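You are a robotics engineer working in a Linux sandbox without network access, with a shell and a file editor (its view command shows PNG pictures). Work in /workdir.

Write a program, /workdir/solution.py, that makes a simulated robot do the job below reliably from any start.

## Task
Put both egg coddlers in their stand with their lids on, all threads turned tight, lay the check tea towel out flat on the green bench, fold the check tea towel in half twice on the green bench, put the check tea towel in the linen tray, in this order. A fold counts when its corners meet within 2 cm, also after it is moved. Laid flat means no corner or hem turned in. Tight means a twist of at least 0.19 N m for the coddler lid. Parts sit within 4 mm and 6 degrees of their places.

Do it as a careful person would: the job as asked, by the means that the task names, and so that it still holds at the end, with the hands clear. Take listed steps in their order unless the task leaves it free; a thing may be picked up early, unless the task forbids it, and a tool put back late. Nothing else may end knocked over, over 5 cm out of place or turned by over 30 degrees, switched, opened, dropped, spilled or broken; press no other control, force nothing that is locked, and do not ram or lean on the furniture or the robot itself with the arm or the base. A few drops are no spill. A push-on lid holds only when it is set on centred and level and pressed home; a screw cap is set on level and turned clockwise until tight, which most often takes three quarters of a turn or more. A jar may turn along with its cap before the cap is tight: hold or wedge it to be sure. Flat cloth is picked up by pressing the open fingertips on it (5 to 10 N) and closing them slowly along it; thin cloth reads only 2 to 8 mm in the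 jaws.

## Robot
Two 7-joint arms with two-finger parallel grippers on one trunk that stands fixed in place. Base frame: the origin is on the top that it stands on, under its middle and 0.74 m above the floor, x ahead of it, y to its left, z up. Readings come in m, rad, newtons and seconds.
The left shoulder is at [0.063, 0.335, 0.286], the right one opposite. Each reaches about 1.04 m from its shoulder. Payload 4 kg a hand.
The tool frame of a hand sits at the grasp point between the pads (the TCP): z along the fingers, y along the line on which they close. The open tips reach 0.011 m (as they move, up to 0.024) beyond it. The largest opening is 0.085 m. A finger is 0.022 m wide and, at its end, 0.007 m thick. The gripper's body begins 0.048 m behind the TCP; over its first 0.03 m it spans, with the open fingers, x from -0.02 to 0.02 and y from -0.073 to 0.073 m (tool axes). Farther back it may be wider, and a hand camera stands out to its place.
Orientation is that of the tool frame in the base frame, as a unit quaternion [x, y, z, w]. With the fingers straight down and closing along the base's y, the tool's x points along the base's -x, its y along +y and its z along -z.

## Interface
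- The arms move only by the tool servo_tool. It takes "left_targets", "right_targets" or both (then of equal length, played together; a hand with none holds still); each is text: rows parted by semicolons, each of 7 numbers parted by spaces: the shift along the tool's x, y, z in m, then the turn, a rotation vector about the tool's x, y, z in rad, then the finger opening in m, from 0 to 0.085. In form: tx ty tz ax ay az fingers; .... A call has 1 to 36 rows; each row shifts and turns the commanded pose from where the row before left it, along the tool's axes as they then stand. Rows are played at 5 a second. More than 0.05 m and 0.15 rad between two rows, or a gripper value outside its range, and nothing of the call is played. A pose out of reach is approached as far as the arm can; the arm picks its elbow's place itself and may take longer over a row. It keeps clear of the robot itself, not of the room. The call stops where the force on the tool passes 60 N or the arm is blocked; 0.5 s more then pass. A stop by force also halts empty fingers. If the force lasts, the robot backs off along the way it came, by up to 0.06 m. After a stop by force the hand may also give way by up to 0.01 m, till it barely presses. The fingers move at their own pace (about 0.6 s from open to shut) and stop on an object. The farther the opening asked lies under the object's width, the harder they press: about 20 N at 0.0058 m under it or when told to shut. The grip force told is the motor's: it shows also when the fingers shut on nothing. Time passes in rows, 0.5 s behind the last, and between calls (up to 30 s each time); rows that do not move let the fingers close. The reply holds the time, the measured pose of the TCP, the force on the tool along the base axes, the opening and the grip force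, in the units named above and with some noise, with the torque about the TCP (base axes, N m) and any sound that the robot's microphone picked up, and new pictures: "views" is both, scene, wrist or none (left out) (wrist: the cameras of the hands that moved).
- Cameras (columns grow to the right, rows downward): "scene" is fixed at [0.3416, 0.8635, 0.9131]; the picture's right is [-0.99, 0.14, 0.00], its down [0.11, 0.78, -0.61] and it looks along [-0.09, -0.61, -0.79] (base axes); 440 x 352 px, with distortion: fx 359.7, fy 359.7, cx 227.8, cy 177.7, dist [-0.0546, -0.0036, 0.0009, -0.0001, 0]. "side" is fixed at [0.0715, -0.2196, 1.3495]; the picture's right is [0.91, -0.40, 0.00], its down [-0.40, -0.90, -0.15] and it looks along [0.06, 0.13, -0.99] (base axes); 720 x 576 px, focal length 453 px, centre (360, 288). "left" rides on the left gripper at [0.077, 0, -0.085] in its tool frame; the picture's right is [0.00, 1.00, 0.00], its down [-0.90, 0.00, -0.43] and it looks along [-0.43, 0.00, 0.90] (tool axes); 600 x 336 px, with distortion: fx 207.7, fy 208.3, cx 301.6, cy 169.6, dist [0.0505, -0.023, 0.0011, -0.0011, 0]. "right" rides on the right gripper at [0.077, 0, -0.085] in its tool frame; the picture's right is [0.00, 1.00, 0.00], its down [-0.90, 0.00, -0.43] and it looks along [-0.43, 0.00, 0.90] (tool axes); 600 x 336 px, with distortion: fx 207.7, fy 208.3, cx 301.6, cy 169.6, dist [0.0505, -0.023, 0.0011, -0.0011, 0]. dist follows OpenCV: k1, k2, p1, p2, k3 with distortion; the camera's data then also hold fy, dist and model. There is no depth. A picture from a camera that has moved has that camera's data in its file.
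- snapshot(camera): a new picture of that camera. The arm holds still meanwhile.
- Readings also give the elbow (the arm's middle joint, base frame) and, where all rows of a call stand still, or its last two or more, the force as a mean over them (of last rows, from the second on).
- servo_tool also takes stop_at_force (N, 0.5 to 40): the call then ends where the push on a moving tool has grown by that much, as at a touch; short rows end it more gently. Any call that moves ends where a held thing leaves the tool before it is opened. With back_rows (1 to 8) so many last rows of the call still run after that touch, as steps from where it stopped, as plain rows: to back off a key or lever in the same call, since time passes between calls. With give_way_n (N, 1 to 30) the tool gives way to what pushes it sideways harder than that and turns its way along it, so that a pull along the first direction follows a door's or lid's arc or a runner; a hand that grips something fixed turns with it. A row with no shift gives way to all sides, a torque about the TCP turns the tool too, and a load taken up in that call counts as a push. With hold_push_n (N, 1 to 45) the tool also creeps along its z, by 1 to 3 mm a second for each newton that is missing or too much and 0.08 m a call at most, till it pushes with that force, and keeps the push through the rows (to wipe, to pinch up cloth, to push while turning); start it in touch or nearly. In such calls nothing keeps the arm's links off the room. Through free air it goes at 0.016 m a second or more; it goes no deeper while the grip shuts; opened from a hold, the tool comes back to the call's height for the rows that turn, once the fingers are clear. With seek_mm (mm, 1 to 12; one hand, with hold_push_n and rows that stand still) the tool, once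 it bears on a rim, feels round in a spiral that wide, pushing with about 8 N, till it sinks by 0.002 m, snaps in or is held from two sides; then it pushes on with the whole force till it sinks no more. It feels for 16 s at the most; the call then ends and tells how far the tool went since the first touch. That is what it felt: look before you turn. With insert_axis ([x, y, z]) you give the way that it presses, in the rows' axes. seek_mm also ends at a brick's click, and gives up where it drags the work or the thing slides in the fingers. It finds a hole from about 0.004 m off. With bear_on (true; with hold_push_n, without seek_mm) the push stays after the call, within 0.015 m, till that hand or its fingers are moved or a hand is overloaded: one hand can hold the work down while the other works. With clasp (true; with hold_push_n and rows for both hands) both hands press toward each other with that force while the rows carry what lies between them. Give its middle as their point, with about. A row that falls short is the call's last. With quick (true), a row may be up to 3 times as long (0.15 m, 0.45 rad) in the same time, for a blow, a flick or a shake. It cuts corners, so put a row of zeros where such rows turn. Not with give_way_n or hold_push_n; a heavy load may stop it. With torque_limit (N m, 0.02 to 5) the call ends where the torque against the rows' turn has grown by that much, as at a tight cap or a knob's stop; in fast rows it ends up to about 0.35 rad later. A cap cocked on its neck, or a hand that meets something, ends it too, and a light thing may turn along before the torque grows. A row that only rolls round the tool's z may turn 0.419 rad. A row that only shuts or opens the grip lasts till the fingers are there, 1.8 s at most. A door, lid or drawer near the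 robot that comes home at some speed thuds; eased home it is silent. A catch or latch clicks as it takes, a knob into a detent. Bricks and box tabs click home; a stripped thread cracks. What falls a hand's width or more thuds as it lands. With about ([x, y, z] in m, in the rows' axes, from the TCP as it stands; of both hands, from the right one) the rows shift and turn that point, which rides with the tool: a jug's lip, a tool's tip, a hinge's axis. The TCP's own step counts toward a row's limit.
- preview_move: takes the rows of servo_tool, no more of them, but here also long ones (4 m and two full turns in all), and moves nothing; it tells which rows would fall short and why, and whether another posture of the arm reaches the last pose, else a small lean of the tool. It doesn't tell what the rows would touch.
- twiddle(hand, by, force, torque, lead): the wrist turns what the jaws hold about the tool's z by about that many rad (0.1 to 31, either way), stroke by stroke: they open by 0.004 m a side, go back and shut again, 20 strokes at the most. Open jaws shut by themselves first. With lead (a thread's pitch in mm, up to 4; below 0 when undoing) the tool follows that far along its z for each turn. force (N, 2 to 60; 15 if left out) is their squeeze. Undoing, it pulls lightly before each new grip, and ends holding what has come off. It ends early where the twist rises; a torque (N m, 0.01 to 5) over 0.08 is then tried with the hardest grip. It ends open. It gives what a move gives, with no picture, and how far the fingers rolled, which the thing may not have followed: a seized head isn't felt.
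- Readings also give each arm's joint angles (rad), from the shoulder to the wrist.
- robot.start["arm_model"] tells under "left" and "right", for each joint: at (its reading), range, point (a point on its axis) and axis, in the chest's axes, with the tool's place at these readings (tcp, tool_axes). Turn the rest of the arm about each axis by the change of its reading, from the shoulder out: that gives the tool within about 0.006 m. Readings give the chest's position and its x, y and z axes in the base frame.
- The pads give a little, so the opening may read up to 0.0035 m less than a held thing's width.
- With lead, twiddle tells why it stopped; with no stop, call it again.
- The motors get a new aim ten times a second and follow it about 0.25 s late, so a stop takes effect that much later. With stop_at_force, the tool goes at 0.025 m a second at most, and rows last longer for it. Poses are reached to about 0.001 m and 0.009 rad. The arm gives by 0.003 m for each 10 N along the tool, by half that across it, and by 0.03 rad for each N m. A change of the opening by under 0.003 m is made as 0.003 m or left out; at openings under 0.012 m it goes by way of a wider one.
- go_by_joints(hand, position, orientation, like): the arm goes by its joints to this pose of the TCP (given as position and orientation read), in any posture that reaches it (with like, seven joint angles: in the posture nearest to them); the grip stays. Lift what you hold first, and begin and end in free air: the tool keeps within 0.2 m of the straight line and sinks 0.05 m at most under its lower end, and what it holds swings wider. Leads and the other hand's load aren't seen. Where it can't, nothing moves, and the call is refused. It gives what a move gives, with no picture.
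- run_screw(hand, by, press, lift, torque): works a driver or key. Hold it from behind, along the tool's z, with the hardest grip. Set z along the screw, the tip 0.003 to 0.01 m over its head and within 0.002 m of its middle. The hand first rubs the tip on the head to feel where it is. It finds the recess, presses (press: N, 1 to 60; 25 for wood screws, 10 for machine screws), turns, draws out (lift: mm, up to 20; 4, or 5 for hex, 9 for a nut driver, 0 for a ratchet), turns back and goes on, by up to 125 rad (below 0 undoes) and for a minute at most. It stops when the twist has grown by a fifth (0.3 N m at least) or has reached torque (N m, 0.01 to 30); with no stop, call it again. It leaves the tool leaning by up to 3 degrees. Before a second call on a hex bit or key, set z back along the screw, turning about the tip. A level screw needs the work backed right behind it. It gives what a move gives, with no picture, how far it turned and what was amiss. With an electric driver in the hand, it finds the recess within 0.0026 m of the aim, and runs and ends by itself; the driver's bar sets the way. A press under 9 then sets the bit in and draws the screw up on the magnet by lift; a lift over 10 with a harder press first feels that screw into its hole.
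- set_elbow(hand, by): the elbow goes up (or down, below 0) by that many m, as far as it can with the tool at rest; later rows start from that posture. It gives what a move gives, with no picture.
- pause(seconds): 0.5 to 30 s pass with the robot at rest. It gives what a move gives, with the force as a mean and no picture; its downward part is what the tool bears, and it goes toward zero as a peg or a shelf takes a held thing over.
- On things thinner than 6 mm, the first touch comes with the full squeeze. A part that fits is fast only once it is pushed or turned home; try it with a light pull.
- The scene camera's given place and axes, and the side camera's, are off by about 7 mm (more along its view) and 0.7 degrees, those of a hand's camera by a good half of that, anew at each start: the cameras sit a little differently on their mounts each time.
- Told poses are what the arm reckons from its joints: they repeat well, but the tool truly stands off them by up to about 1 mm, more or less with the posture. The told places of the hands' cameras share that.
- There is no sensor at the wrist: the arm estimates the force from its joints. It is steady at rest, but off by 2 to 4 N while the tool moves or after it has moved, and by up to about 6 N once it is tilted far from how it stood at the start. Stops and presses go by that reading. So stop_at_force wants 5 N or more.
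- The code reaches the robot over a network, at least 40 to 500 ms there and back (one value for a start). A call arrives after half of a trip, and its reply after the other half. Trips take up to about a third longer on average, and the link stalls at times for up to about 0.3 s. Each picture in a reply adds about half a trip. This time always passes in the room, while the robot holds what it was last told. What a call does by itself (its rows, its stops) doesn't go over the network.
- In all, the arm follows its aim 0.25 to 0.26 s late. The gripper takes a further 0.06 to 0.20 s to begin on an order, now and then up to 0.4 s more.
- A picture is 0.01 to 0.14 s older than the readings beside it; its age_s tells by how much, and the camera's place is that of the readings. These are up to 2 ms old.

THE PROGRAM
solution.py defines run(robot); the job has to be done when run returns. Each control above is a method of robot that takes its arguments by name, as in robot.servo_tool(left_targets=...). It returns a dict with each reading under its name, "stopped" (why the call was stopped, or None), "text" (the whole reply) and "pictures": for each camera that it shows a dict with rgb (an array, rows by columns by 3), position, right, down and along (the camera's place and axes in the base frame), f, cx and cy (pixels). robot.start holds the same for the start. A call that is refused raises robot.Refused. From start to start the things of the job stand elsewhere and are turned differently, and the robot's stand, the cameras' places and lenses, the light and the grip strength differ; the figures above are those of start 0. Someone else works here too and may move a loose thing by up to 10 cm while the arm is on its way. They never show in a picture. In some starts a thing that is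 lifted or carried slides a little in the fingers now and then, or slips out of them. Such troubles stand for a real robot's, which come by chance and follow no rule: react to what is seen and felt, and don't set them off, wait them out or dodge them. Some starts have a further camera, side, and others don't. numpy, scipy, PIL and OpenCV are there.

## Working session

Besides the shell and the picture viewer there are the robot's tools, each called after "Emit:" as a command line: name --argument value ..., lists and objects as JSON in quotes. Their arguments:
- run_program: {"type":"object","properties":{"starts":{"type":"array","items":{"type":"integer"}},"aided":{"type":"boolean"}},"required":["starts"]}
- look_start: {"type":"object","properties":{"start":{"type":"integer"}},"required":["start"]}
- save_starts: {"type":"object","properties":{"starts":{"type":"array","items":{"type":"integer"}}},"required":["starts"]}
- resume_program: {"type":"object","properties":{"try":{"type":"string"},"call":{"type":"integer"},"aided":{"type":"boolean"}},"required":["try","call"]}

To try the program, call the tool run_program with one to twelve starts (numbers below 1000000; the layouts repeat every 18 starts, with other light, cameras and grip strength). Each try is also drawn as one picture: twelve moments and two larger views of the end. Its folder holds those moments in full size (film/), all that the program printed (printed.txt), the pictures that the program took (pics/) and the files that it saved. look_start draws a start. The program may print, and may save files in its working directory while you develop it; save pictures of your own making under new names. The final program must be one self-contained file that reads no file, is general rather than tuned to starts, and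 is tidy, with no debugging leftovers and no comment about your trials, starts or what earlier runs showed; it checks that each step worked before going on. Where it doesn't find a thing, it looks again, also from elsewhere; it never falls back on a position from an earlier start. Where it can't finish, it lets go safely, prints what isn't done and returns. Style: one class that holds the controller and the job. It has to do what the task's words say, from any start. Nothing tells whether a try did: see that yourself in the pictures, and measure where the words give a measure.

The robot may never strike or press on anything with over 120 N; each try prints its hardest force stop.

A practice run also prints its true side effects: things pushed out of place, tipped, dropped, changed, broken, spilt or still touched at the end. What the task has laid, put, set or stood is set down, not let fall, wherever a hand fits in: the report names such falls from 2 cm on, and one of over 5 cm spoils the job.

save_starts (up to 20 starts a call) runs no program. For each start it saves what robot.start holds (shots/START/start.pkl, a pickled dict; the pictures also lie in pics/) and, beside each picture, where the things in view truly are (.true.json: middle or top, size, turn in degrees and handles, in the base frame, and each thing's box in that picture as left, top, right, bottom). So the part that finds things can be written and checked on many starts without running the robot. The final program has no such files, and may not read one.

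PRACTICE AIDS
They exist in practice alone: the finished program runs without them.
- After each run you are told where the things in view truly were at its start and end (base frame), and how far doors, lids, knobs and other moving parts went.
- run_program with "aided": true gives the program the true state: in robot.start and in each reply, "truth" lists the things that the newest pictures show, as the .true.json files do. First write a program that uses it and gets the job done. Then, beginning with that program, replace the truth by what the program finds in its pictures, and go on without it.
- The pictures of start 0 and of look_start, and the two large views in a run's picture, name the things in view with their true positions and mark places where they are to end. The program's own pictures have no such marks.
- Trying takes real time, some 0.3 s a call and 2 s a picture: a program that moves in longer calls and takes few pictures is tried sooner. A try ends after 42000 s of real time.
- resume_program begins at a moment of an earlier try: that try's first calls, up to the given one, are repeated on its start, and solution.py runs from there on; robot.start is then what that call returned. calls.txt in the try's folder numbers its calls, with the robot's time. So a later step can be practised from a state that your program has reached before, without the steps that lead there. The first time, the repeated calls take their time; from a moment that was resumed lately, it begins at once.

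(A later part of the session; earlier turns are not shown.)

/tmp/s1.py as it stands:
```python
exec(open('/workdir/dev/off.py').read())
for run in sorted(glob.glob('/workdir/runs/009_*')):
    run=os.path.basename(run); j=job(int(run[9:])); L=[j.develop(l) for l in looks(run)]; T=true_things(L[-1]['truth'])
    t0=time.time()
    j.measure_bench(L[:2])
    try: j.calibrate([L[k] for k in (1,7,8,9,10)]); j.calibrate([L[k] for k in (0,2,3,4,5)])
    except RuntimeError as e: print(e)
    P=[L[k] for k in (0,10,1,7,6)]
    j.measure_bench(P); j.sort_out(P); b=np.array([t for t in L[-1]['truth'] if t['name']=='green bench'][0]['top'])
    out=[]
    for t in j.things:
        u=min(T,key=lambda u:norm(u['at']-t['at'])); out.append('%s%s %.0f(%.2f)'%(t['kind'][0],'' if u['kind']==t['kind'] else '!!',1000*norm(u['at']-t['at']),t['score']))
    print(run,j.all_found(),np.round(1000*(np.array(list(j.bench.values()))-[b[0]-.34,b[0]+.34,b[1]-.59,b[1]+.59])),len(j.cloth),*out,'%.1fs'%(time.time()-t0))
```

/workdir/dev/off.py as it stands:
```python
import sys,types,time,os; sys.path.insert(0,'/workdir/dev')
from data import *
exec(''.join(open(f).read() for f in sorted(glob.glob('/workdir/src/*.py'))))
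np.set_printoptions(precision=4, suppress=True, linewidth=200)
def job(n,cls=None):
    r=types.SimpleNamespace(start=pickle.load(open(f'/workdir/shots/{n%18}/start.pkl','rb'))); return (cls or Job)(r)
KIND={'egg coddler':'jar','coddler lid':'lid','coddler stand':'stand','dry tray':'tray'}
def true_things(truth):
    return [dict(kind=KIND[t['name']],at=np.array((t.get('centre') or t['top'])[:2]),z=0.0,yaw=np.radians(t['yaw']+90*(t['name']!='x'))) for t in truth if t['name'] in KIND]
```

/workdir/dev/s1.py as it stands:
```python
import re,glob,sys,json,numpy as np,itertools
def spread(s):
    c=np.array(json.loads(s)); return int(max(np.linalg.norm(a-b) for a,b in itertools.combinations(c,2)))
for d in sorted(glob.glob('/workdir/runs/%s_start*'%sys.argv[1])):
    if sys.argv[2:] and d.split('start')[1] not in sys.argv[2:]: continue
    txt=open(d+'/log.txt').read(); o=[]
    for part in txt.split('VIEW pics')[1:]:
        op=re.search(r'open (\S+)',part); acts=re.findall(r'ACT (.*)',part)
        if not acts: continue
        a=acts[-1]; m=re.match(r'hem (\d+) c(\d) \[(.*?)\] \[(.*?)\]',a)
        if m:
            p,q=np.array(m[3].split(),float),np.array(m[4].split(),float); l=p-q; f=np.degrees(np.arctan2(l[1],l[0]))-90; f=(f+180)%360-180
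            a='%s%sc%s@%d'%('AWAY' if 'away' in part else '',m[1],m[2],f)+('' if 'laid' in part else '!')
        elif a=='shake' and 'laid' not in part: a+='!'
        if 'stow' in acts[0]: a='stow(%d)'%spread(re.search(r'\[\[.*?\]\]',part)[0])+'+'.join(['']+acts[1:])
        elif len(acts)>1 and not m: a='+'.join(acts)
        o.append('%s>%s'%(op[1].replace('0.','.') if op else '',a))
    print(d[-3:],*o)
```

Emit:
run_program --starts '[235,236,237,238,239,240,242,244,247,248,249,251]' --aided true

```text
start 235: the program ran to its end; ended at 973 s after 399 calls; force stops 0; side effects: none; picture: runs/038_start235/film.png
truly, at the start (base frame, m): coddler stand middle [0.287, 0.205, 0.01], turned 6.0 degrees; egg coddler middle [0.385, 0.14, 0.029], turned 111.0 degrees; egg coddler middle [0.151, 0.212, 0.029], turned 119.0 degrees; coddler lid middle [0.225, 0.377, 0.018], turned -158.0 degrees; coddler lid middle [0.338, 0.357, 0.018], turned -104.0 degrees; check tea towel middle [0.319, -0.029, 0.02], its own corners [[0.38, 0.07, 0.004], [0.291, 0.074, 0.001], [0.296, 0.003, 0.059], [0.435, -0.127, 0.001]], 27% lying open; green bench top [0.185, -0.05, 0.0], turned 90.0 degrees; dry tray top [0.276, -0.392, 0.006], turned 78.0 degrees
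truly, at the end (base frame, m): coddler stand middle [0.287, 0.205, 0.01], turned 6.0 degrees; egg coddler middle [0.283, 0.241, 0.041], turned -146.0 degrees; egg coddler middle [0.289, 0.169, 0.041], turned -148.0 degrees; coddler lid middle [0.289, 0.169, 0.079], turned 55.0 degrees; coddler lid middle [0.283, 0.241, 0.079], turned 75.0 degrees; check tea towel middle [0.427, -0.052, 0.002], its own corners [[0.567, -0.17, -0.021], [0.48, 0.124, 0.005], [0.474, 0.13, 0.001], [0.557, -0.17, -0.027]], 51% lying open; green bench top [0.185, -0.05, 0.0], turned 90.0 degrees; dry tray top [0.375, -0.494, 0.006], turned 90.0 degrees; linen tray middle [0.375, -0.494, 0.015], turned 90.0 degrees
Trying again: a finger met the bench's edge.
FAILED  if s.n2>3: raise SystemError('limit')
               ^^^^^^^^^^^^^^^^^^^^^^^^^^
SystemError: limit

start 236: the program ran to its end; ended at 758 s after 335 calls; force stops 0; side effects: none; picture: runs/038_start236/film.png
truly, at the start (base frame, m): coddler stand middle [0.307, 0.481, 0.01], turned -20.0 degrees; egg coddler middle [0.391, 0.266, 0.029], turned -140.0 degrees; egg coddler middle [0.18, 0.189, 0.029], turned 110.0 degrees; coddler lid middle [0.157, 0.433, 0.018], turned 180.0 degrees; coddler lid middle [0.469, 0.365, 0.018], turned -25.0 degrees; check tea towel middle [0.323, 0.003, 0.02], its own corners [[0.321, 0.119, 0.005], [0.256, 0.06, 0.001], [0.232, -0.005, 0.001], [0.424, -0.074, 0.001]], 23% lying open; green bench top [0.185, 0.0, 0.0], turned 90.0 degrees; dry tray top [0.289, -0.333, 0.006], turned 91.0 degrees
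truly, at the end (base frame, m): coddler stand middle [0.307, 0.481, 0.01], turned -20.0 degrees; egg coddler middle [0.294, 0.446, 0.041], turned -9.0 degrees; egg coddler middle [0.319, 0.513, 0.041], turned -43.0 degrees; coddler lid middle [0.319, 0.513, 0.079], turned 147.0 degrees; coddler lid middle [0.294, 0.446, 0.079], turned 107.0 degrees; check tea towel middle [0.279, -0.33, 0.01], its own corners [[0.379, -0.253, 0.007], [0.383, -0.259, 0.013], [0.385, -0.255, 0.01], [0.379, -0.251, 0.008]], 26% lying open; green bench top [0.185, 0.0, 0.0], turned 90.0 degrees; dry tray top [0.283, -0.332, 0.006], turned 91.0 degrees; linen tray middle [0.283, -0.332, 0.015], turned 91.0 degrees
Trying again: a finger met the bench's edge.

start 237: the program ran to its end; ended at 1120 s after 491 calls; force stops 1, the hardest at 60 N; side effects: none; picture: runs/038_start237/film.png
truly, at the start (base frame, m): coddler stand middle [0.233, 0.194, 0.01], turned -174.0 degrees; egg coddler middle [0.306, 0.331, 0.029], turned 108.0 degrees; egg coddler middle [0.43, 0.091, 0.029], turned -15.0 degrees; coddler lid middle [0.303, 0.452, 0.018], turned -150.0 degrees; coddler lid middle [0.397, 0.296, 0.018], turned 34.0 degrees; check tea towel middle [0.267, -0.042, 0.018], its own corners [[0.324, 0.052, 0.013], [0.251, 0.08, 0.001], [0.256, 0.006, 0.039], [0.321, -0.195, 0.001]], 26% lying open; green bench top [0.185, -0.05, 0.0], turned 90.0 degrees; dry tray top [0.335, -0.372, 0.006], turned 68.0 degrees
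truly, at the end (base frame, m): coddler stand middle [0.233, 0.194, 0.01], turned -174.0 degrees; egg coddler middle [0.236, 0.159, 0.041], turned -98.0 degrees; egg coddler middle [0.229, 0.23, 0.041], turned -149.0 degrees; coddler lid middle [0.236, 0.159, 0.079], turned -115.0 degrees; coddler lid middle [0.229, 0.23, 0.079], turned -12.0 degrees; check tea towel middle [0.353, -0.123, 0.001], its own corners [[0.2, -0.311, 0.001], [0.509, -0.337, 0.008], [0.503, 0.095, 0.001], [0.193, 0.092, 0.001]], 98% lying open; green bench top [0.185, -0.05, 0.0], turned 90.0 degrees; dry tray top [0.372, -0.504, 0.006], turned 90.0 degrees
Trying again: the grip on the lid failed.
FAILED : raise SystemError('limit')
                         ^^^^^^^^^^^^^^^^^^^^^^^^^^
SystemError: limit

start 238: the program ran to its end; ended at 1158 s after 473 calls; force stops 0; side effects: none; picture: runs/038_start238/film.png
truly, at the start (base frame, m): coddler stand middle [0.195, 0.207, 0.01], turned -172.0 degrees; egg coddler middle [0.18, 0.351, 0.029], turned 177.0 degrees; egg coddler middle [0.37, 0.184, 0.029], turned -168.0 degrees; coddler lid middle [0.342, 0.434, 0.018], turned -128.0 degrees; coddler lid middle [0.432, 0.357, 0.018], turned -94.0 degrees; check tea towel middle [0.278, -0.114, 0.018], its own corners [[0.336, -0.007, 0.002], [0.25, 0.0, 0.001], [0.272, -0.075, 0.041], [0.369, -0.23, 0.001]], 26% lying open; green bench top [0.185, -0.05, 0.0], turned 90.0 degrees; dry tray top [0.335, -0.413, 0.006], turned 78.0 degrees
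truly, at the end (base frame, m): coddler stand middle [0.195, 0.207, 0.01], turned -172.0 degrees; egg coddler middle [0.2, 0.17, 0.041], turned -40.0 degrees; egg coddler middle [0.19, 0.244, 0.041], turned -16.0 degrees; coddler lid middle [0.2, 0.17, 0.079], turned -147.0 degrees; coddler lid middle [0.19, 0.244, 0.079], turned -107.0 degrees; check tea towel middle [0.427, -0.014, 0.002], its own corners [[0.561, -0.131, -0.023], [0.478, 0.167, 0.005], [0.475, 0.166, 0.001], [0.559, -0.135, -0.025]], 50% lying open; green bench top [0.185, -0.05, 0.0], turned 90.0 degrees; dry tray top [0.376, -0.488, 0.006], turned 90.0 degrees; linen tray middle [0.376, -0.488, 0.015], turned 90.0 degrees
Trying again: the jar is not where it was.
Trying again: the jar slipped out of the fingers.
Trying again: a finger met the bench's edge.
FAILED  if s.n2>3: raise SystemError('limit')
               ^^^^^^^^^^^^^^^^^^^^^^^^^^
SystemError: limit

start 239: the program ran to its end; ended at 1333 s after 566 calls; force stops 0; side effects: none; picture: runs/038_start239/film.png
truly, at the start (base frame, m): coddler stand middle [0.173, 0.091, 0.01], turned -104.0 degrees; egg coddler middle [0.389, 0.238, 0.029], turned 61.0 degrees; egg coddler middle [0.228, 0.263, 0.029], turned 68.0 degrees; coddler lid middle [0.454, 0.36, 0.018], turned 57.0 degrees; coddler lid middle [0.311, 0.5, 0.018], turned -93.0 degrees; check tea towel middle [0.309, -0.007, 0.02], its own corners [[0.371, 0.093, 0.003], [0.292, 0.107, 0.001], [0.278, 0.037, 0.049], [0.388, -0.133, 0.001]], 26% lying open; green bench top [0.235, 0.0, 0.0], turned 90.0 degrees; dry tray top [0.399, -0.305, 0.006], turned 78.0 degrees; linen tray middle [0.399, -0.305, 0.015], turned 78.0 degrees
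truly, at the end (base frame, m): coddler stand middle [0.173, 0.091, 0.01], turned -104.0 degrees; egg coddler middle [0.139, 0.1, 0.041], turned 90.0 degrees; egg coddler middle [0.208, 0.082, 0.041], turned -175.0 degrees; coddler lid middle [0.139, 0.1, 0.079], turned -100.0 degrees; coddler lid middle [0.208, 0.082, 0.079], turned 159.0 degrees; check tea towel middle [0.479, -0.019, 0.002], its own corners [[0.614, -0.137, -0.026], [0.533, 0.16, 0.006], [0.531, 0.165, 0.003], [0.599, -0.138, -0.028]], 51% lying open; green bench top [0.235, 0.0, 0.0], turned 90.0 degrees; dry tray top [0.427, -0.524, 0.006], turned 90.0 degrees; linen tray middle [0.427, -0.524, 0.015], turned 90.0 degrees
Trying again: the grip on the lid failed.
Trying again: the coddler is not where it was.
Trying again: a finger met the bench's edge.
FAILED  if s.n2>3: raise SystemError('limit')
               ^^^^^^^^^^^^^^^^^^^^^^^^^^
SystemError: limit

start 240: the program ran to its end; ended at 1079 s after 445 calls; force stops 0; side effects: none; picture: runs/038_start240/film.png
truly, at the start (base frame, m): coddler stand middle [0.388, 0.156, 0.01], turned -58.0 degrees; egg coddler middle [0.222, 0.311, 0.029], turned -88.0 degrees; egg coddler middle [0.329, 0.336, 0.029], turned 21.0 degrees; coddler lid middle [0.442, 0.28, 0.018], turned -55.0 degrees; coddler lid middle [0.448, 0.433, 0.018], turned -32.0 degrees; check tea towel middle [0.382, -0.102, 0.018], its own corners [[0.45, -0.004, 0.01], [0.367, 0.015, 0.001], [0.339, -0.024, 0.001], [0.396, -0.266, 0.001]], 27% lying open; green bench top [0.235, -0.05, 0.0], turned 90.0 degrees; dry tray top [0.391, -0.386, 0.006], turned 62.0 degrees; linen tray middle [0.391, -0.386, 0.015], turned 62.0 degrees
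truly, at the end (base frame, m): coddler stand middle [0.388, 0.156, 0.01], turned -58.0 degrees; egg coddler middle [0.418, 0.175, 0.041], turned 76.0 degrees; egg coddler middle [0.357, 0.136, 0.041], turned 32.0 degrees; coddler lid middle [0.357, 0.136, 0.079], turned 134.0 degrees; coddler lid middle [0.418, 0.175, 0.079], turned -122.0 degrees; check tea towel middle [0.477, -0.093, 0.002], its own corners [[0.527, 0.09, 0.013], [0.62, -0.209, -0.013], [0.615, -0.215, -0.015], [0.528, 0.086, 0.001]], 51% lying open; green bench top [0.235, -0.05, 0.0], turned 90.0 degrees; dry tray top [0.426, -0.524, 0.006], turned 90.0 degrees; linen tray middle [0.426, -0.524, 0.015], turned 90.0 degrees
Trying again: the jar is not where it was.
Trying again: a finger met the bench's edge.
FAILED  if s.n2>3: raise SystemError('limit')
               ^^^^^^^^^^^^^^^^^^^^^^^^^^
SystemError: limit

start 242: the program ran to its end; ended at 1173 s after 481 calls; force stops 0; side effects: none; picture: runs/038_start242/film.png
truly, at the start (base frame, m): coddler stand middle [0.251, 0.275, 0.01], turned -127.0 degrees; egg coddler middle [0.326, 0.482, 0.029], turned 47.0 degrees; egg coddler middle [0.178, 0.399, 0.029], turned -104.0 degrees; coddler lid middle [0.496, 0.233, 0.018], turned -57.0 degrees; coddler lid middle [0.399, 0.378, 0.018], turned 52.0 degrees; check tea towel middle [0.371, 0.056, 0.017], its own corners [[0.386, 0.178, 0.003], [0.307, 0.142, 0.001], [0.237, 0.003, 0.003], [0.506, -0.045, 0.001]], 31% lying open; green bench top [0.235, 0.05, 0.0], turned 90.0 degrees; dry tray top [0.313, -0.266, 0.006], turned 75.0 degrees
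truly, at the end (base frame, m): coddler stand middle [0.251, 0.275, 0.01], turned -127.0 degrees; egg coddler middle [0.222, 0.298, 0.041], turned -169.0 degrees; egg coddler middle [0.281, 0.254, 0.041], turned -27.0 degrees; coddler lid middle [0.281, 0.254, 0.079], turned -85.0 degrees; coddler lid middle [0.222, 0.298, 0.079], turned 31.0 degrees; check tea towel middle [0.402, -0.038, 0.001], its own corners [[0.555, -0.258, 0.001], [0.275, -0.206, 0.001], [0.249, 0.184, 0.001], [0.565, 0.173, 0.002]], 99% lying open; green bench top [0.235, 0.05, 0.0], turned 90.0 degrees; dry tray top [0.431, -0.408, 0.006], turned 90.0 degrees
Trying again: a finger met the bench's edge.
Trying again: the hands were held up.
FAILED : raise SystemError('limit')
                         ^^^^^^^^^^^^^^^^^^^^^^^^^^
SystemError: limit

start 244: the program ran to its end; ended at 819 s after 343 calls; force stops 0; side effects: none; picture: runs/038_start244/film.png
truly, at the start (base frame, m): coddler stand middle [0.149, 0.109, 0.01], turned -48.0 degrees; egg coddler middle [0.376, 0.311, 0.029], turned 159.0 degrees; egg coddler middle [0.23, 0.337, 0.029], turned -177.0 degrees; coddler lid middle [0.349, 0.192, 0.018], turned -161.0 degrees; coddler lid middle [0.398, 0.428, 0.018], turned 79.0 degrees; check tea towel middle [0.309, -0.013, 0.017], its own corners [[0.391, 0.074, 0.005], [0.307, 0.096, 0.001], [0.277, 0.044, 0.022], [0.369, -0.128, 0.001]], 27% lying open; green bench top [0.235, -0.05, 0.0], turned 90.0 degrees; dry tray top [0.301, -0.405, 0.006], turned 110.0 degrees
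truly, at the end (base frame, m): coddler stand middle [0.149, 0.11, 0.01], turned -48.0 degrees; egg coddler middle [0.175, 0.135, 0.041], turned -115.0 degrees; egg coddler middle [0.121, 0.087, 0.041], turned 149.0 degrees; coddler lid middle [0.121, 0.087, 0.079], turned 61.0 degrees; coddler lid middle [0.175, 0.135, 0.079], turned 1.0 degrees; check tea towel middle [0.48, -0.019, 0.001], its own corners [[0.53, 0.162, 0.001], [0.589, -0.136, -0.033], [0.614, -0.137, -0.026], [0.532, 0.162, 0.003]], 51% lying open; green bench top [0.235, -0.05, 0.0], turned 90.0 degrees; dry tray top [0.301, -0.405, 0.006], turned 110.0 degrees; linen tray middle [0.301, -0.405, 0.015], turned 110.0 degrees
Trying again: a finger met the bench's edge.
FAILED  if s.n2>3: raise SystemError('limit')
               ^^^^^^^^^^^^^^^^^^^^^^^^^^
SystemError: limit

start 247: the program ran to its end; ended at 708 s after 334 calls; force stops 2, the hardest at 69 N; side effects: none; picture: runs/038_start247/film.png
truly, at the start (base frame, m): coddler stand middle [0.338, 0.19, 0.01], turned 159.0 degrees; egg coddler middle [0.204, 0.492, 0.029], turned 26.0 degrees; egg coddler middle [0.203, 0.406, 0.029], turned 88.0 degrees; coddler lid middle [0.386, 0.402, 0.018], turned -138.0 degrees; coddler lid middle [0.176, 0.218, 0.018], turned -93.0 degrees; check tea towel middle [0.339, -0.028, 0.019], its own corners [[0.393, 0.067, 0.006], [0.308, 0.068, 0.001], [0.338, -0.05, 0.066], [0.446, -0.109, 0.004]], 25% lying open; green bench top [0.235, 0.0, 0.0], turned 90.0 degrees; dry tray top [0.347, -0.326, 0.006], turned 75.0 degrees; linen tray middle [0.347, -0.326, 0.015], turned 75.0 degrees
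truly, at the end (base frame, m): coddler stand middle [0.338, 0.19, 0.01], turned 159.0 degrees; egg coddler middle [0.351, 0.224, 0.041], turned 119.0 degrees; egg coddler middle [0.324, 0.155, 0.041], turned 52.0 degrees; coddler lid middle [0.351, 0.224, 0.079], turned -166.0 degrees; coddler lid middle [0.324, 0.155, 0.079], turned 114.0 degrees; check tea towel middle [0.474, -0.067, 0.002], its own corners [[0.527, 0.116, 0.001], [0.609, -0.19, -0.013], [0.616, -0.188, -0.008], [0.532, 0.112, 0.006]], 51% lying open; green bench top [0.235, 0.0, 0.0], turned 90.0 degrees; dry tray top [0.423, -0.498, 0.006], turned 90.0 degrees; linen tray middle [0.423, -0.498, 0.015], turned 90.0 degrees
Trying again: a finger met the bench's edge.
Trying again: the hands find no free way.
FAILED : raise SystemError('limit')
                         ^^^^^^^^^^^^^^^^^^^^^^^^^^
SystemError: limit

start 248: the program ran to its end; ended at 1110 s after 490 calls; force stops 0; side effects: none; picture: runs/038_start248/film.png
truly, at the start (base frame, m): coddler stand middle [0.335, 0.437, 0.01], turned 76.0 degrees; egg coddler middle [0.257, 0.552, 0.029], turned 33.0 degrees; egg coddler middle [-0.009, 0.559, 0.029], turned -120.0 degrees; coddler lid middle [0.352, 0.695, 0.018], turned 175.0 degrees; coddler lid middle [0.083, 0.68, 0.018], turned 138.0 degrees; check tea towel middle [0.232, 0.213, 0.021], its own corners [[0.304, 0.303, 0.003], [0.213, 0.316, 0.001], [0.193, 0.248, 0.053], [0.327, 0.124, 0.002]], 25% lying open; green bench top [0.135, 0.2, 0.0], turned 90.0 degrees; dry tray top [0.244, -0.099, 0.006], turned 83.0 degrees; linen tray middle [0.244, -0.099, 0.015], turned 83.0 degrees
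truly, at the end (base frame, m): coddler stand middle [0.335, 0.437, 0.01], turned 76.0 degrees; egg coddler middle [0.299, 0.446, 0.041], turned 106.0 degrees; egg coddler middle [0.371, 0.428, 0.041], turned -61.0 degrees; coddler lid middle [0.299, 0.446, 0.079], turned 112.0 degrees; coddler lid middle [0.371, 0.428, 0.079], turned 76.0 degrees; check tea towel middle [0.329, 0.019, 0.001], its own corners [[0.138, -0.173, 0.004], [0.452, -0.206, 0.007], [0.51, 0.209, -0.012], [0.205, 0.257, 0.001]], 99% lying open; green bench top [0.135, 0.2, 0.0], turned 90.0 degrees; dry tray top [0.323, -0.314, 0.006], turned 90.0 degrees
FAILED : raise SystemError('limit')
                         ^^^^^^^^^^^^^^^^^^^^^^^^^^
SystemError: limit

start 249: the program ran to its end; ended at 1026 s after 388 calls; force stops 0; side effects: none; picture: runs/038_start249/film.png
truly, at the start (base frame, m): coddler stand middle [0.201, 0.205, 0.01], turned -16.0 degrees; egg coddler middle [0.208, 0.376, 0.029], turned -99.0 degrees; egg coddler middle [0.284, 0.479, 0.029], turned -91.0 degrees; coddler lid middle [0.332, 0.342, 0.018], turned -147.0 degrees; coddler lid middle [0.381, 0.459, 0.018], turned 8.0 degrees; check tea towel middle [0.324, -0.034, 0.02], its own corners [[0.315, 0.077, 0.012], [0.246, 0.032, 0.001], [0.254, -0.006, 0.001], [0.437, -0.108, 0.001]], 23% lying open; green bench top [0.235, 0.0, 0.0], turned 90.0 degrees; dry tray top [0.287, -0.413, 0.006], turned 97.0 degrees
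truly, at the end (base frame, m): coddler stand middle [0.201, 0.205, 0.01], turned -16.0 degrees; egg coddler middle [0.191, 0.169, 0.041], turned 82.0 degrees; egg coddler middle [0.211, 0.239, 0.041], turned 118.0 degrees; coddler lid middle [0.191, 0.169, 0.079], turned -132.0 degrees; coddler lid middle [0.211, 0.239, 0.079], turned 69.0 degrees; check tea towel middle [0.479, -0.016, 0.001], its own corners [[0.528, 0.165, 0.001], [0.613, -0.135, -0.023], [0.615, -0.135, -0.021], [0.533, 0.164, 0.003]], 51% lying open; green bench top [0.235, 0.0, 0.0], turned 90.0 degrees; dry tray top [0.425, -0.445, 0.006], turned 90.0 degrees; linen tray middle [0.425, -0.445, 0.015], turned 90.0 degrees
Trying again: a finger met the bench's edge.
FAILED  if s.n2>3: raise SystemError('limit')
               ^^^^^^^^^^^^^^^^^^^^^^^^^^
SystemError: limit

start 251: the program ran to its end; ended at 764 s after 348 calls; force stops 0; side effects: none; picture: runs/038_start251/film.png
truly, at the start (base frame, m): coddler stand middle [0.174, 0.094, 0.01], turned -15.0 degrees; egg coddler middle [0.281, 0.302, 0.029], turned 160.0 degrees; egg coddler middle [0.331, 0.101, 0.029], turned -116.0 degrees; coddler lid middle [0.447, 0.333, 0.018], turned -4.0 degrees; coddler lid middle [0.426, 0.22, 0.018], turned 43.0 degrees; check tea towel middle [0.247, -0.13, 0.02], its own corners [[0.242, -0.021, 0.008], [0.184, -0.094, 0.001], [0.213, -0.094, 0.031], [0.368, -0.195, 0.001]], 23% lying open; green bench top [0.185, -0.05, 0.0], turned 90.0 degrees; dry tray top [0.299, -0.41, 0.006], turned 58.0 degrees; linen tray middle [0.299, -0.41, 0.015], turned 58.0 degrees
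truly, at the end (base frame, m): coddler stand middle [0.174, 0.094, 0.01], turned -15.0 degrees; egg coddler middle [0.164, 0.058, 0.041], turned -137.0 degrees; egg coddler middle [0.183, 0.13, 0.041], turned -4.0 degrees; coddler lid middle [0.164, 0.058, 0.079], turned 179.0 degrees; coddler lid middle [0.183, 0.13, 0.079], turned -12.0 degrees; check tea towel middle [0.263, -0.148, 0.004], its own corners [[0.196, -0.338, 0.006], [0.174, -0.043, 0.012], [0.206, -0.005, 0.002], [0.431, -0.088, 0.002]], 52% lying open; green bench top [0.185, -0.05, 0.0], turned 90.0 degrees; dry tray top [0.371, -0.564, 0.006], turned 90.0 degrees; linen tray middle [0.371, -0.564, 0.015], turned 90.0 degrees
Trying again: a finger met the bench's edge.
Trying again: the robot refused set_elbow: 0.49911624435297847 is not 
FAILED : raise SystemError('limit')
                         ^^^^^^^^^^^^^^^^^^^^^^^^^^
SystemError: limit
```

```bash
cd /workdir; python3 dev/s1.py 038; for s in 235 236 244; do grep -h "^lane" runs/038_start$s/log.txt | tail -1 | cut -c1-120; awk '/ACT fold2/{f=1} f' runs/038_start$s/log.txt | grep -v "VIEW\|sides" | cut -c1-230 | head -12; done
```

```text
235 .27>shake! .27>shake .49>shake .64>39c1@-158 .89>AWAY43c2@-178 .78>drag 1.0>fold1 .51>fold2 .51>fold2 .51>fold2 .51>19c2@-71! .22>shake .39>shake! .4>shake .67>35c0@-161 .83>AWAY42c2@177 .8>drag 1.0>fold1
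236 .23>shake .42>28c1@-154 .6>39c1@137 .76>AWAY41c2@167 .78>drag .99>fold1 .5>fold2 .5>fold2 .26>stow(8)+drag
237 .26>shake! .27>shake .57>25c1@-116 .88>35c1@88 .9>38c2@179! .9>38c2@178 .85>AWAY39c2@-180 .75>drag .95>AWAY40c2@-180 .76>drag .95>40c2@0 .94>40c2@0 .93>AWAY40c2@179 .76>drag .95>29c1@-90 .9>35c1@-90 .94>AWAY41c2@179 .76>drag .98>AWAY42c2@-179 .78>drag .97>AWAY42c2@-179 .78>drag
238 .26>shake .5>31c1@-171 .83>AWAY42c2@178 .83>drag 1.0>fold1 .51>fold2 .51>fold2 .51>fold2 .51>20c2@-71! .49>30c1@19 .54>31c2@-179 .49>21c1@-109! .5>23c1@-2 .84>35c0@-75 .9>41c2@0 .97>fold1 .51>18c0@-70 .63>29c2@-92 .94>37c1@89 .97>fold1
239 .26>shake! .29>shake .56>23c1@-121 .91>AWAY40c2@87 .83>39c2@177 .89>AWAY43c2@179 .79>drag 1.0>fold1 .51>fold2 .51>fold2 .51>fold2 .26>stow(7)+drag .26>fetch .19>shake! .16>shake! .17>shake .42>19c1@103 .78>AWAY42c2@86 .77>drag 1.0>fold1
240 .27>shake .53>20c1@119 .54>38c2@-98! .55>36c1@-96 .89>39c2@-179! .89>39c2@-179 .77>38c2@178 .88>AWAY42c2@-178 .78>drag 1.0>fold1 .51>fold2 .51>fold2 .51>fold2 .51>31c2@17 .5>30c1@179 .92>38c2@88 .93>AWAY42c2@-179 .78>drag .99>fold1
242 .31>shake .81>AWAY42c2@160 .8>drag 1.0>fold1 .51>fold2 .51>fold2 .51>fold2 .51>20c2@-73 .6>30c2@-84! .92>38c1@-90 .93>AWAY42c2@-179 .79>drag 1.0>AWAY42c2@179 .79>drag .99>AWAY42c2@179 .79>drag .99>AWAY42c2@179 .79>drag .99>AWAY42c2@179 .79>drag 1.0>AWAY42c2@179 .79>drag .99>AWAY42c2@179 .79>drag 1.0>AWAY42c2@179 .78>drag
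244 .27>shake .4>29c1@-178 .83>AWAY42c2@-177 .8>drag 1.0>fold1 .51>fold2 .51>fold2 .51>fold2 .51>21c2@-72 .64>30c2@-87 .85>33c1@-91 .91>AWAY42c2@179 .78>drag .99>fold1
247 .25>shake! .25>shake .54>23c1@-113 .97>42c1@-88 .94>AWAY42c2@179 .82>drag 1.0>fold1 .51>fold2
248 .25>shake .46>29c1@-158 .6>30c2@-124 .77>31c1@86 .78>36c2@179 .73>28c2@-91 .7>31c1@-88 .88>42c1@-177 .81>AWAY42c2@178 .66>drag 1.0>42c2@-2 .97>AWAY42c2@178 .62>drag .99>42c2@-7 .98>AWAY42c2@178 .64>drag .99>42c2@-6 .89>AWAY42c2@179 .62>drag 1.0>42c2@-4 .9>AWAY42c2@179 .63>drag
249 .23>shake! .23>shake .56>24c1@131 .69>AWAY40c2@-94 .78>drag 1.0>fold1 .51>fold2 .51>fold2 .51>fold2 .51>21c2@-71 .74>30c2@-88 .99>41c1@90 .98>AWAY42c2@178 .82>drag 1.0>fold1
251 .23>shake .45>36c2@-163 .5>25c1@-112 .79>37c0@-87 .89>AWAY42c2@-178 .81>drag .98>fold1 .51>fold2 .51>fold2 .51>fold2 .51>19c2@-71! .49>30c1@19 .5>31c1@-173 .52>28c1@3!
lane -0.10999999999999988 {'back': np.float64(-0.1549999999999998), 'front': np.float64(0.5250000000000002), 'right': np
  ACT fold2
  [279] stopped: stopped in row 13 (right hand): the force on the tool changed by as much as was asked; the commanded pose now 
PRINT Trying again: a finger met the bench's edge.
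  ACT fold2
  [286] stopped: stopped in row 13 (right hand): the force on the tool changed by as much as was asked; the commanded pose now 
PRINT Trying again: a finger met the bench's edge.
  ACT fold2
  [293] stopped: stopped in row 13 (right hand): the force on the tool changed by as much as was asked; the commanded pose now 
PRINT Trying again: a finger met the bench's edge.
   tray [ 0.3728 -0.4961] -0.2 tray [-2.2 -2.1] (0.56) 0.0
lane -0.10999999999999988 {'back': np.float64(-0.1549999999999998), 'front': np.float64(0.5250000000000002), 'right': np.float64(-0.6399999999999999), 'left': np.float64(0.5400000000000011)}
   hems [(31, 1, 1), (19, 1, 1), (15, 1, 0), (12, 0, 1)]
lane 2.220446049250313e-16 {'back': np.float64(-0.1509999999999998), 'front': np.float64(0.5290000000000002), 'right': n
  ACT fold2
  [272] stopped: stopped in row 13 (right hand): the force on the tool changed by as much as was asked; the commanded pose now 
PRINT Trying again: a finger met the bench's edge.
  ACT fold2
[278] 640s under [ 0.391 -0.168  0.084 -2.845 -0.003 -0.006] 0.0424 F[1. 0. 1.] [ 0.574 -0.129  0.004 -0.062 -0.693  1.196] 0.0504 F[ 4. -1. -2.]
[280] 644s nipped [ 0.391 -0.168  0.084 -2.845 -0.003 -0.006] 0.0424 F[1. 0. 1.] [ 0.571 -0.137  0.017  0.294 -0.004  1.197] 0.0024 F[-2.  1. -1.]
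   nip pic 53 [[483,162,3],[574,-137,17],[573,-135,18],[482,164,6]] open 0.51 top 0.021
[283] 650s pressed [ 0.393 -0.175  0.025 -2.852 -0.004 -0.109] 0.0032 F[ 2. -3. 12.] [ 0.571 -0.137  0.017  0.294 -0.004  1.197] 0.0024 F[-3.  1. -1.]
[286] 657s turned over [ 0.297  0.098  0.038 -2.844 -0.003  0.252] 0.0028 F[1. 0. 2.] [ 0.48   0.135  0.037  0.291 -0.047 -0.304] 0.0024 F[ 1.  1. -1.]
  ACT stow
  ACT drag
[294] 678s pressed [ 0.504  0.132  0.028  0.006  0.004 -0.156] 0.0000 F[-6.  1. 19.] [0.504 0.016 0.027 0.008 0.003 0.164] 0.0000 F[-5. -0. 20.]
lane 2.220446049250313e-16 {'back': np.float64(-0.10299999999999976), 'front': np.float64(0.5770000000000003), 'right': 
  ACT fold2
  [245] stopped: stopped in row 13 (right hand): the force on the tool changed by as much as was asked; the commanded pose now 
PRINT Trying again: a finger met the bench's edge.
  ACT fold2
  [252] stopped: stopped in row 13 (right hand): the force on the tool changed by as much as was asked; the commanded pose now 
PRINT Trying again: a finger met the bench's edge.
  ACT fold2
  [259] stopped: stopped in row 13 (right hand): the force on the tool changed by as much as was asked; the commanded pose now 
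PRINT Trying again: a finger met the bench's edge.
   tray [ 0.3013 -0.4056] 20.1 tray [ 0.3 -0.6] (0.71) 20.0
lane 2.220446049250313e-16 {'back': np.float64(-0.10299999999999976), 'front': np.float64(0.5770000000000003), 'right': np.float64(-0.6399999999999999), 'left': np.float64(0.5400000000000011)}
   hems [(31, 1, 1), (21, 1, 1), (15, 1, 0), (12, 0, 1)]
```

```bash
cd /workdir; for s in 237 242 248; do echo == $s; grep -A1 "VIEW.*open \(1.0\|0.9[5-9]\)" runs/038_start$s/log.txt | grep -v "^--" | tail -8 | cut -c1-170; done; echo; grep -h -B3 -A3 "stopped.*60 N\|passed\|overload" runs/038_start237/log.txt runs/038_start247/log.txt | cut -c1-260 | head -30
```

```text
== 237
[400] 879s VIEW pics 73 [[506,75,1],[207,98,1],[198,-323,6],[510,-322,1]] open 0.95 top 0.016
   sides [-0.0053 -0.026   0.001  -0.0166] stray 0.0061
[450] 1020s VIEW pics 81 [[199,-311,1],[508,-337,8],[505,94,3],[192,90,1]] open 0.98 top 0.015
   sides [-0.0048  0.0006  0.0022 -0.0139] stray 0.0096
[471] 1070s VIEW pics 85 [[199,-308,1],[506,-335,8],[501,96,2],[190,94,1]] open 0.97 top 0.016
   sides [-0.006   0.0002  0.0021 -0.013 ] stray 0.0087
[491] 1119s VIEW pics 89 [[200,-311,1],[509,-337,8],[503,95,1],[193,92,1]] open 0.98 top 0.015
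   sides [-0.0044  0.0025  0.0022 -0.0141] stray 0.0090
== 242
[421] 1024s VIEW pics 80 [[554,-259,1],[274,-205,1],[248,184,1],[564,174,2]] open 1.0 top 0.011
   sides [-0.0003  0.0023  0.0016 -0.0029] stray 0.0272
[441] 1072s VIEW pics 84 [[554,-257,1],[274,-204,1],[248,184,1],[564,175,2]] open 0.99 top 0.011
   sides [ 0.      0.0009  0.0017 -0.0025] stray 0.0271
[461] 1120s VIEW pics 88 [[554,-255,1],[274,-202,1],[248,185,1],[565,177,2]] open 1.0 top 0.012
   sides [ 0.0004  0.0006  0.0022 -0.0042] stray 0.0269
[481] 1172s VIEW pics 92 [[555,-258,1],[275,-206,1],[249,184,1],[565,173,2]] open 0.99 top 0.011
   sides [-0.0012  0.0027  0.0014 -0.0026] stray 0.0263
== 248
[399] 894s VIEW pics 67 [[143,-176,3],[443,-175,12],[448,259,4],[143,254,1]] open 0.98 top 0.013
   sides [-0.0104 -0.0038 -0.0044 -0.0085] stray 0.0152
[420] 943s VIEW pics 71 [[141,-176,1],[448,-206,12],[502,220,0],[191,256,1]] open 0.99 top 0.014
   sides [-0.0069 -0.0054  0.0193 -0.0023] stray 0.0041
[454] 1030s VIEW pics 77 [[140,-177,1],[450,-196,10],[487,232,3],[173,256,1]] open 1.0 top 0.01
   sides [-0.0082 -0.0044  0.0201 -0.0035] stray 0.0044
[490] 1110s VIEW pics 83 [[138,-173,4],[452,-206,7],[510,209,-12],[205,257,1]] open 0.99 top 0.014
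   sides [-0.0078 -0.0094  0.0233 -0.0009] stray 0.0058

  [48] locate pic 18 coddler [-0.8 -0.9] (0.56)
[56] 111s turned [ 0.433   0.0858  0.0896  3.0096 -0.0223  0.0045] gap 0.0235 27.4 F [2.5, -1.7, 23.5] Mz -0.05 jar [0.432, 0.086, 0.029] 0 lid [0.432, 0.086, 0.068] tilt 0 rel 329
  [61] locate pic 19 coddler [-0.4 -0.3] (0.59)
  [69] stopped: stopped in row 11 (left hand): the force on the tool passed its limit at 60 N (the readings are from after the
[69] 136s turned [ 0.4287  0.089   0.0889 -0.7276  0.0019  0.0007] gap 0.0235 28.2 F [-1.1, 0.2, -0.8] Mz 0.01 jar [0.43, 0.088, 0.029] 1 lid [0.43, 0.087, 0.067] tilt 1 rel 132
  [74] locate pic 20 coddler [-0.2  0. ] (0.51)
[82] 156s turned [ 0.4312  0.0832  0.0879 -1.9162 -0.0005  0.0028] gap 0.0235 27.4 F [-8.3, -0.8, 41.4] Mz 0.36 jar [0.434, 0.09, 0.029] 0 lid [0.434, 0.09, 0.067] tilt 0 rel 223
--
  [307] stopped: stopped in row 5 (right hand): the arm was blocked (hand on something outside); the commanded pose is now the 
   unwind left
   unwind right
  [309] stopped: stopped (right hand): the force on the tool passed its limit at 69 N (the readings are from after the stop); t
  [310] stopped: stopped in row 5 (right hand): the arm was blocked (hand on something outside); the commanded pose is now the 
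PRINT Trying again: the hands find no free way.
  [311] stopped: stopped in row 5 (right hand): the arm was blocked (hand on something outside); the commanded pose is now the 
--
  [313] stopped: stopped in row 5 (right hand): the arm was blocked (hand on something outside); the commanded pose is now the 
   unwind left
   unwind right
  [315] stopped: stopped (right hand): the force on the tool passed its limit at 67 N (the readings are from after the stop); t
  [316] stopped: stopped in row 5 (right hand): the arm was blocked (hand on something outside); the commanded pose is now the 
PRINT Trying again: the hands find no free way.
  [317] stopped: stopped in row 5 (right hand): the arm was blocked (hand on something outside); the commanded pose is now the 
```

```bash
cd /workdir; awk '/ACT stow/{f=1} f' runs/038_start239/log.txt | cut -c1-200 | head -24; echo; awk '/ACT fold2/{f=1} f' runs/038_start247/log.txt | cut -c1-200 | head -20; echo; grep -m1 -B14 "refused" runs/038_start251/log.txt | cut -c1-250; echo; grep -m1 -B10 "held up" runs/038_start242/log.txt | cut -c1-220
```

```text
  ACT stow
   sides: off -0.0650 skew 0.322
  ACT drag
[429] 967s pressed [ 0.554  0.133  0.028  0.     0.006 -0.162] 0.0000 F[-4. -1. 22.] [0.552 0.02  0.027 0.001 0.008 0.164] 0.0000 F[-5. -0. 19.]
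[433] 972s VIEW pics 80 [[611,146,-13],[604,147,-16],[605,148,-14],[610,147,-15]] open 0.25 top 0.017
   sides: off 0.0018 skew -0.013
[436] 975s VIEW pics 82 [[611,146,-13],[604,147,-16],[605,148,-14],[610,147,-15]] open 0.25 top 0.017
   tray [ 0.4266 -0.5267] -0.3 tray [-0.4 -2.7] (0.74) 0.0
[440] 990s under [ 0.611  0.143  0.078 -0.447  0.05  -1.199] 0.0300 F[3. 0. 1.] [ 0.622  0.005  0.004  0.099 -0.646  1.198] 0.0496 F[ 2. -0. -2.]
[442] 995s nipped [ 0.611  0.143  0.078 -0.449  0.052 -1.2  ] 0.0300 F[3. 0. 1.] [ 0.61  -0.006  0.017  0.444  0.045  1.2  ] 0.0052 F[-0.  0. -3.]
   nip pic 83 [[614,146,-8],[605,147,-15],[607,148,-12],[612,147,-13]] open 0.26 top 0.017
[445] 1003s under [ 0.622  0.132  0.003 -0.094 -0.652 -1.201] 0.0500 F[ 3.  1. -0.] [ 0.61  -0.006  0.017  0.444  0.045  1.2  ] 0.0052 F[ 0.  0. -3.]
[447] 1008s nipped [ 0.609  0.142  0.017 -0.449  0.052 -1.2  ] 0.0041 F[ 3.  1. -0.] [ 0.61  -0.006  0.017  0.444  0.045  1.2  ] 0.0052 F[ 0.  0. -3.]
   nip pic 84 [[615,143,20],[608,143,16],[609,144,17],[616,144,19]] open 0.26 top 0.02
[449] 1012s lifted [ 0.494  0.13   0.266 -0.449 -0.003 -0.607] 0.0043 F[ 3. -2. -2.] [ 0.493  0.004  0.265  0.45  -0.     0.609] 0.0052 F[ 1.  2. -2.]
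[451] 1023s laid [ 0.51  -0.456  0.043 -0.405  0.548 -0.69 ] 0.0041 F[ 3. -0.  0.] [ 0.526 -0.591  0.049  0.504 -0.001  0.6  ] 0.0052 F[ 1.  4. -0.]
   before release [[513,-455,49],[510,-454,42],[509,-453,44],[514,-454,49]] open 0.25 top 0.049
[457] 1031s VIEW pics 86 [[534,-447,12],[529,-445,8],[529,-443,9],[534,-445,10]] open 0.26 top 0.022
   tray [ 0.4262 -0.5264] -0.1 tray [-0.8 -2.4] (0.69) 0.0
   sides [ 0.0069 -0.0259  0.0057 -0.0358] stray 0.0089
[459] 1031s VIEW pics 88 [[534,-447,12],[529,-445,8],[529,-443,9],[534,-445,10]] open 0.26 top 0.022
   tray [ 0.4258 -0.5267] -0.1 tray [-1.2 -2.7] (0.69) 0.0
  ACT fetch
  [462] stopped: stopped in row 10 (right hand): the force on the tool changed by as much as was asked; the commanded pose now 

  ACT fold2
   sides: off -0.0058 skew 0.275
   sides: plans [0.005 0.007 0.01  0.012 0.005 0.007 0.01  0.012]
  [298] stopped: stopped in row 12 (right hand): the force on the tool changed by as much as was asked; the commanded pose now 
PRINT Trying again: a finger met the bench's edge.
  [299] stopped: stopped in row 4 (right hand): the arm was blocked (hand on something outside); the commanded pose is now the 
  [300] stopped: stopped in row 4 (right hand): the arm was blocked (hand on something outside); the commanded pose is now the 
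  [301] stopped: stopped in row 5 (right hand): the arm was blocked (hand on something outside); the commanded pose is now the 
   unwind left
   unwind right
  [303] stopped: stopped (right hand): the arm was blocked (hand on something outside); the commanded pose is now the measured 
  [304] stopped: stopped in row 5 (right hand): the arm was blocked (hand on something outside); the commanded pose is now the 
PRINT Trying again: the hands find no free way.
  [305] stopped: stopped in row 5 (right hand): the arm was blocked (hand on something outside); the commanded pose is now the 
  [306] stopped: stopped in row 5 (right hand): the arm was blocked (hand on something outside); the commanded pose is now the 
  [307] stopped: stopped in row 5 (right hand): the arm was blocked (hand on something outside); the commanded pose is now the 
   unwind left
   unwind right
  [309] stopped: stopped (right hand): the force on the tool passed its limit at 69 N (the readings are from after the stop); t
  [310] stopped: stopped in row 5 (right hand): the arm was blocked (hand on something outside); the commanded pose is now the 

[324] 713s VIEW pics 62 [[354,-303,1],[345,9,5],[340,34,1],[378,-281,2]] open 0.5 top 0.024
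   sides [-0.0825 -0.0878 -0.1193 -0.1224] stray 0.0257
   hems [(31, 0, 1), (31, 0, 1), (19, 1, 0)]
  ACT hem 31 c1 [ 0.3786 -0.2653] [0.344  0.0257]
   room [0.0066 0.0067 0.0066 0.0067] twist [5.2839 4.6985 8.9807 8.3953]
[329] 728s pressed [ 0.315  0.014  0.027 -1.422  0.011  0.002] 0.0035 F[-3. -1. 13.] [ 0.346 -0.261  0.026  1.676  0.001 -0.004] 0.0020 F[-2.  1. 14.]
  [332] stopped: stopped in row 4 (left hand): the force on the tool changed by as much as was asked; the commanded pose now li
[332] 736s hang [ 0.375 -0.019  0.451 -1.578  0.001 -0.001] 0.0033 F[-2. -3.  0.] [ 0.375 -0.301  0.452  1.574  0.004 -0.001] 0.0020 F[ 1.  4. -1.]
[335] 747s laid [ 0.181 -0.018  0.033 -1.571  0.    -0.   ] 0.0033 F[-1. -2.  2.] [ 0.189 -0.294  0.034  1.571 -0.253  0.35 ] 0.0020 F[2. 3. 1.]
[340] 758s VIEW pics 64 [[196,-338,6],[174,-43,12],[206,-5,2],[431,-88,2]] open 0.52 top 0.025
   sides [-0.07   -0.1628 -0.0333 -0.0871] stray 0.0697
   hems [(28, 0, 1), (18, 0, 0), (16, 1, 0), (12, 0, 0)]
  ACT hem 28 c1 [ 0.1477 -0.0708] [ 0.1642 -0.3305]
   room [ 0.0069 -0.0112  0.0004 -0.0112] twist [9.0893 9.5019 4.9442 5.3567]
PRINT Trying again: the robot refused set_elbow: 0.49911624435297847 is not a number from -0.4 to 0.4.

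  [292] TEXT ['left hand out of reach, approached as far as the arm can: row 1']
  [293] TEXT ['left hand out of reach, approached as far as the arm can: row 1 (row 1: joint 1 at its end (1 is at the shoulder); short by 0.009 m and 0.017 rad)']
[293] 719s short [ 0.226  0.141  0.056 -1.573 -0.041 -0.044] 0.0024 F[ 0. -1. -1.] [ 0.218 -0.14   0.055  1.582 -0.049  0.047] 0.0024 F[-1.  1.  0.]
  [294] TEXT ['left hand out of reach, approached as far as the arm can: row 1']
  [295] TEXT ['left hand out of reach, approached as far as the arm can: row 1 (row 1: joint 1 at its end (1 is at the shoulder); short by 0.015 m and 0.017 rad)']
[295] 721s short [ 0.226  0.141  0.056 -1.573 -0.041 -0.044] 0.0024 F[ 0. -1. -1.] [ 0.212 -0.14   0.054  1.579 -0.056  0.04 ] 0.0024 F[ 0.  2. -0.]
  [296] TEXT ['left hand out of reach, approached as far as the arm can: row 1']
  [297] TEXT ['left hand out of reach, approached as far as the arm can: row 1 (row 1: joint 1 at its end (1 is at the shoulder); short by 0.014 m and 0.017 rad)']
[297] 724s short [ 0.226  0.141  0.056 -1.573 -0.041 -0.044] 0.0024 F[-0.  0. -2.] [ 0.212 -0.14   0.054  1.579 -0.056  0.04 ] 0.0024 F[ 0.  2. -0.]
  [298] TEXT ['left hand out of reach, approached as far as the arm can: row 1']
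PRINT Trying again: the hands were held up.
```

```bash
cd /workdir
grep -A6 "ACT drag" runs/038_start248/log.txt | tail -16 | cut -c1-220; cat dev/v2.py; grep -n "outline()" dev/*.py | cut -c1-120
```

```text
--
  ACT drag
[450] 1026s pressed [ 0.174  0.225  0.027  0.001 -0.352  0.096] 0.0000 F[2. 3. 1.] [ 0.17  -0.146  0.026 -0.001 -0.142 -0.1  ] 0.0000 F[ 1. -0.  2.]
[454] 1030s VIEW pics 77 [[140,-177,1],[450,-196,10],[487,232,3],[173,256,1]] open 1.0 top 0.01
   sides [-0.0082 -0.0044  0.0201 -0.0035] stray 0.0044
   hems [(42, 1, 1), (28, 0, 1), (27, 0, 1), (13, 1, 0)]
  ACT hem 42 c2 [0.1712 0.2434] [ 0.14   -0.1638]
   room [0.006  0.006  0.0063 0.0063] twist [6.5933 9.573  4.8553 7.8351]
--
  ACT drag
[485] 1102s pressed [ 0.174  0.226  0.026 -0.    -0.348  0.101] 0.0000 F[4. 3. 6.] [ 0.169 -0.143  0.026  0.001 -0.046 -0.146] 0.0000 F[ 2. -0.  8.]
   unwind right
[490] 1110s VIEW pics 83 [[138,-173,4],[452,-206,7],[510,209,-12],[205,257,1]] open 0.99 top 0.014
   sides [-0.0078 -0.0094  0.0233 -0.0009] stray 0.0058
   hems [(43, 1, 0), (27, 0, 1), (26, 0, 1)]
Traceback (most recent call last):
"""v2.py RUN start:pic ... : top-down sheet of the two pictures ending at pic, with true corners"""
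import sys,pickle,os
exec(open('/workdir/solution.py').read().split('# ======================= DEV')[0])
class Rob: pass
def job(d):
    r=Rob(); r.start=pickle.load(open('/workdir/shots/0/start.pkl','rb')); j=Job(r); st=pickle.load(open(d+'/state.pkl','rb')); j.__dict__.update(st); j.things=list(j.settled); return j
def load(j,d,n): return j.develop(pickle.load(open(d+'/look%03d.pkl'%n,'rb')))
if __name__=='__main__':
  tiles=[]
  for a in sys.argv[2:]:
    s,n=a.split(':'); n=int(n); d='/workdir/runs/%s_start%s'%(sys.argv[1],s); j=job(d); P=[load(j,d,k) for k in (n-1,n)]
    c=np.array([t for t in P[1]['truth'] if t['name']=='check tea towel'][0]['own_corners'])
    j.map_towel(P); m=j.cloth.mean(0); cell=.0009; pl=grid(m[0]-.17,m[0]+.19,m[1]-.22,m[1]+.22,cell)
    V=[j.from_above(p,pl,.003,'rgb') for p in P]; w=np.array([norm(pl-p['position'][:2])-v[0] for p,v in zip(P,V)]).argmin(0)
    im=np.where(w[...,None]==0,V[0][1],V[1][1]).copy(); px=lambda q:tuple(np.int32((q[:2]-pl[0,0])[::-1]/cell).tolist())
    for q in c: cv2.circle(im,px(q),3,(255,0,255),-1)
    o,stray=j.outline(); cv2.polylines(im,[np.int32([px(q) for q in o])],True,(0,0,255),1)
    for q in j.rim(): cv2.circle(im,px(q),1,(255,255,0),-1)
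    im=im[::-1,::-1].copy(); cv2.putText(im,'%s %.0f'%(a,1000*stray),(5,18),0,.6,(255,255,255),2); tiles.append(im[:398,:486])
  while len(tiles)%3: tiles.append(0*tiles[0])
  cv2.imwrite('/workdir/view/a.png',np.vstack([np.hstack(tiles[i:i+3]) for i in range(0,len(tiles),3)])[:,:,::-1])
dev/t10.py:27:        cs,st=j.outline()
dev/t11.py:9:    j.map_towel(P,z); return j.outline()
dev/t7.py:22:        j.map_towel(pics); ims.append(show(j,pics,d)); c,s=j.outline(); lab.append(d[:3]+' %d %s %d'%(n,np.
dev/v2.py:17:    o,stray=j.outline(); cv2.polylines(im,[np.int32([px(q) for q in o])],True,(0,0,255),1)
dev/v4.py:15:        o,stray=j.outline(); cv2.polylines(im,[np.int32([px(q) for q in o])],True,(0,0,255),1)
dev/z3.py:5:        corners=s.outline()[0]
dev/z3.py:20:        c=s.outline()[0]
dev/z5.py:12:        corners=s.outline()[0]
dev/z5.py:21:        c=s.outline()[0]
dev/z5.py:24:        places,inward=s.side_grips(s.outline()[0][[3,0]],0.038)
dev/z6.py:13:        log(s.outline()[0])
```

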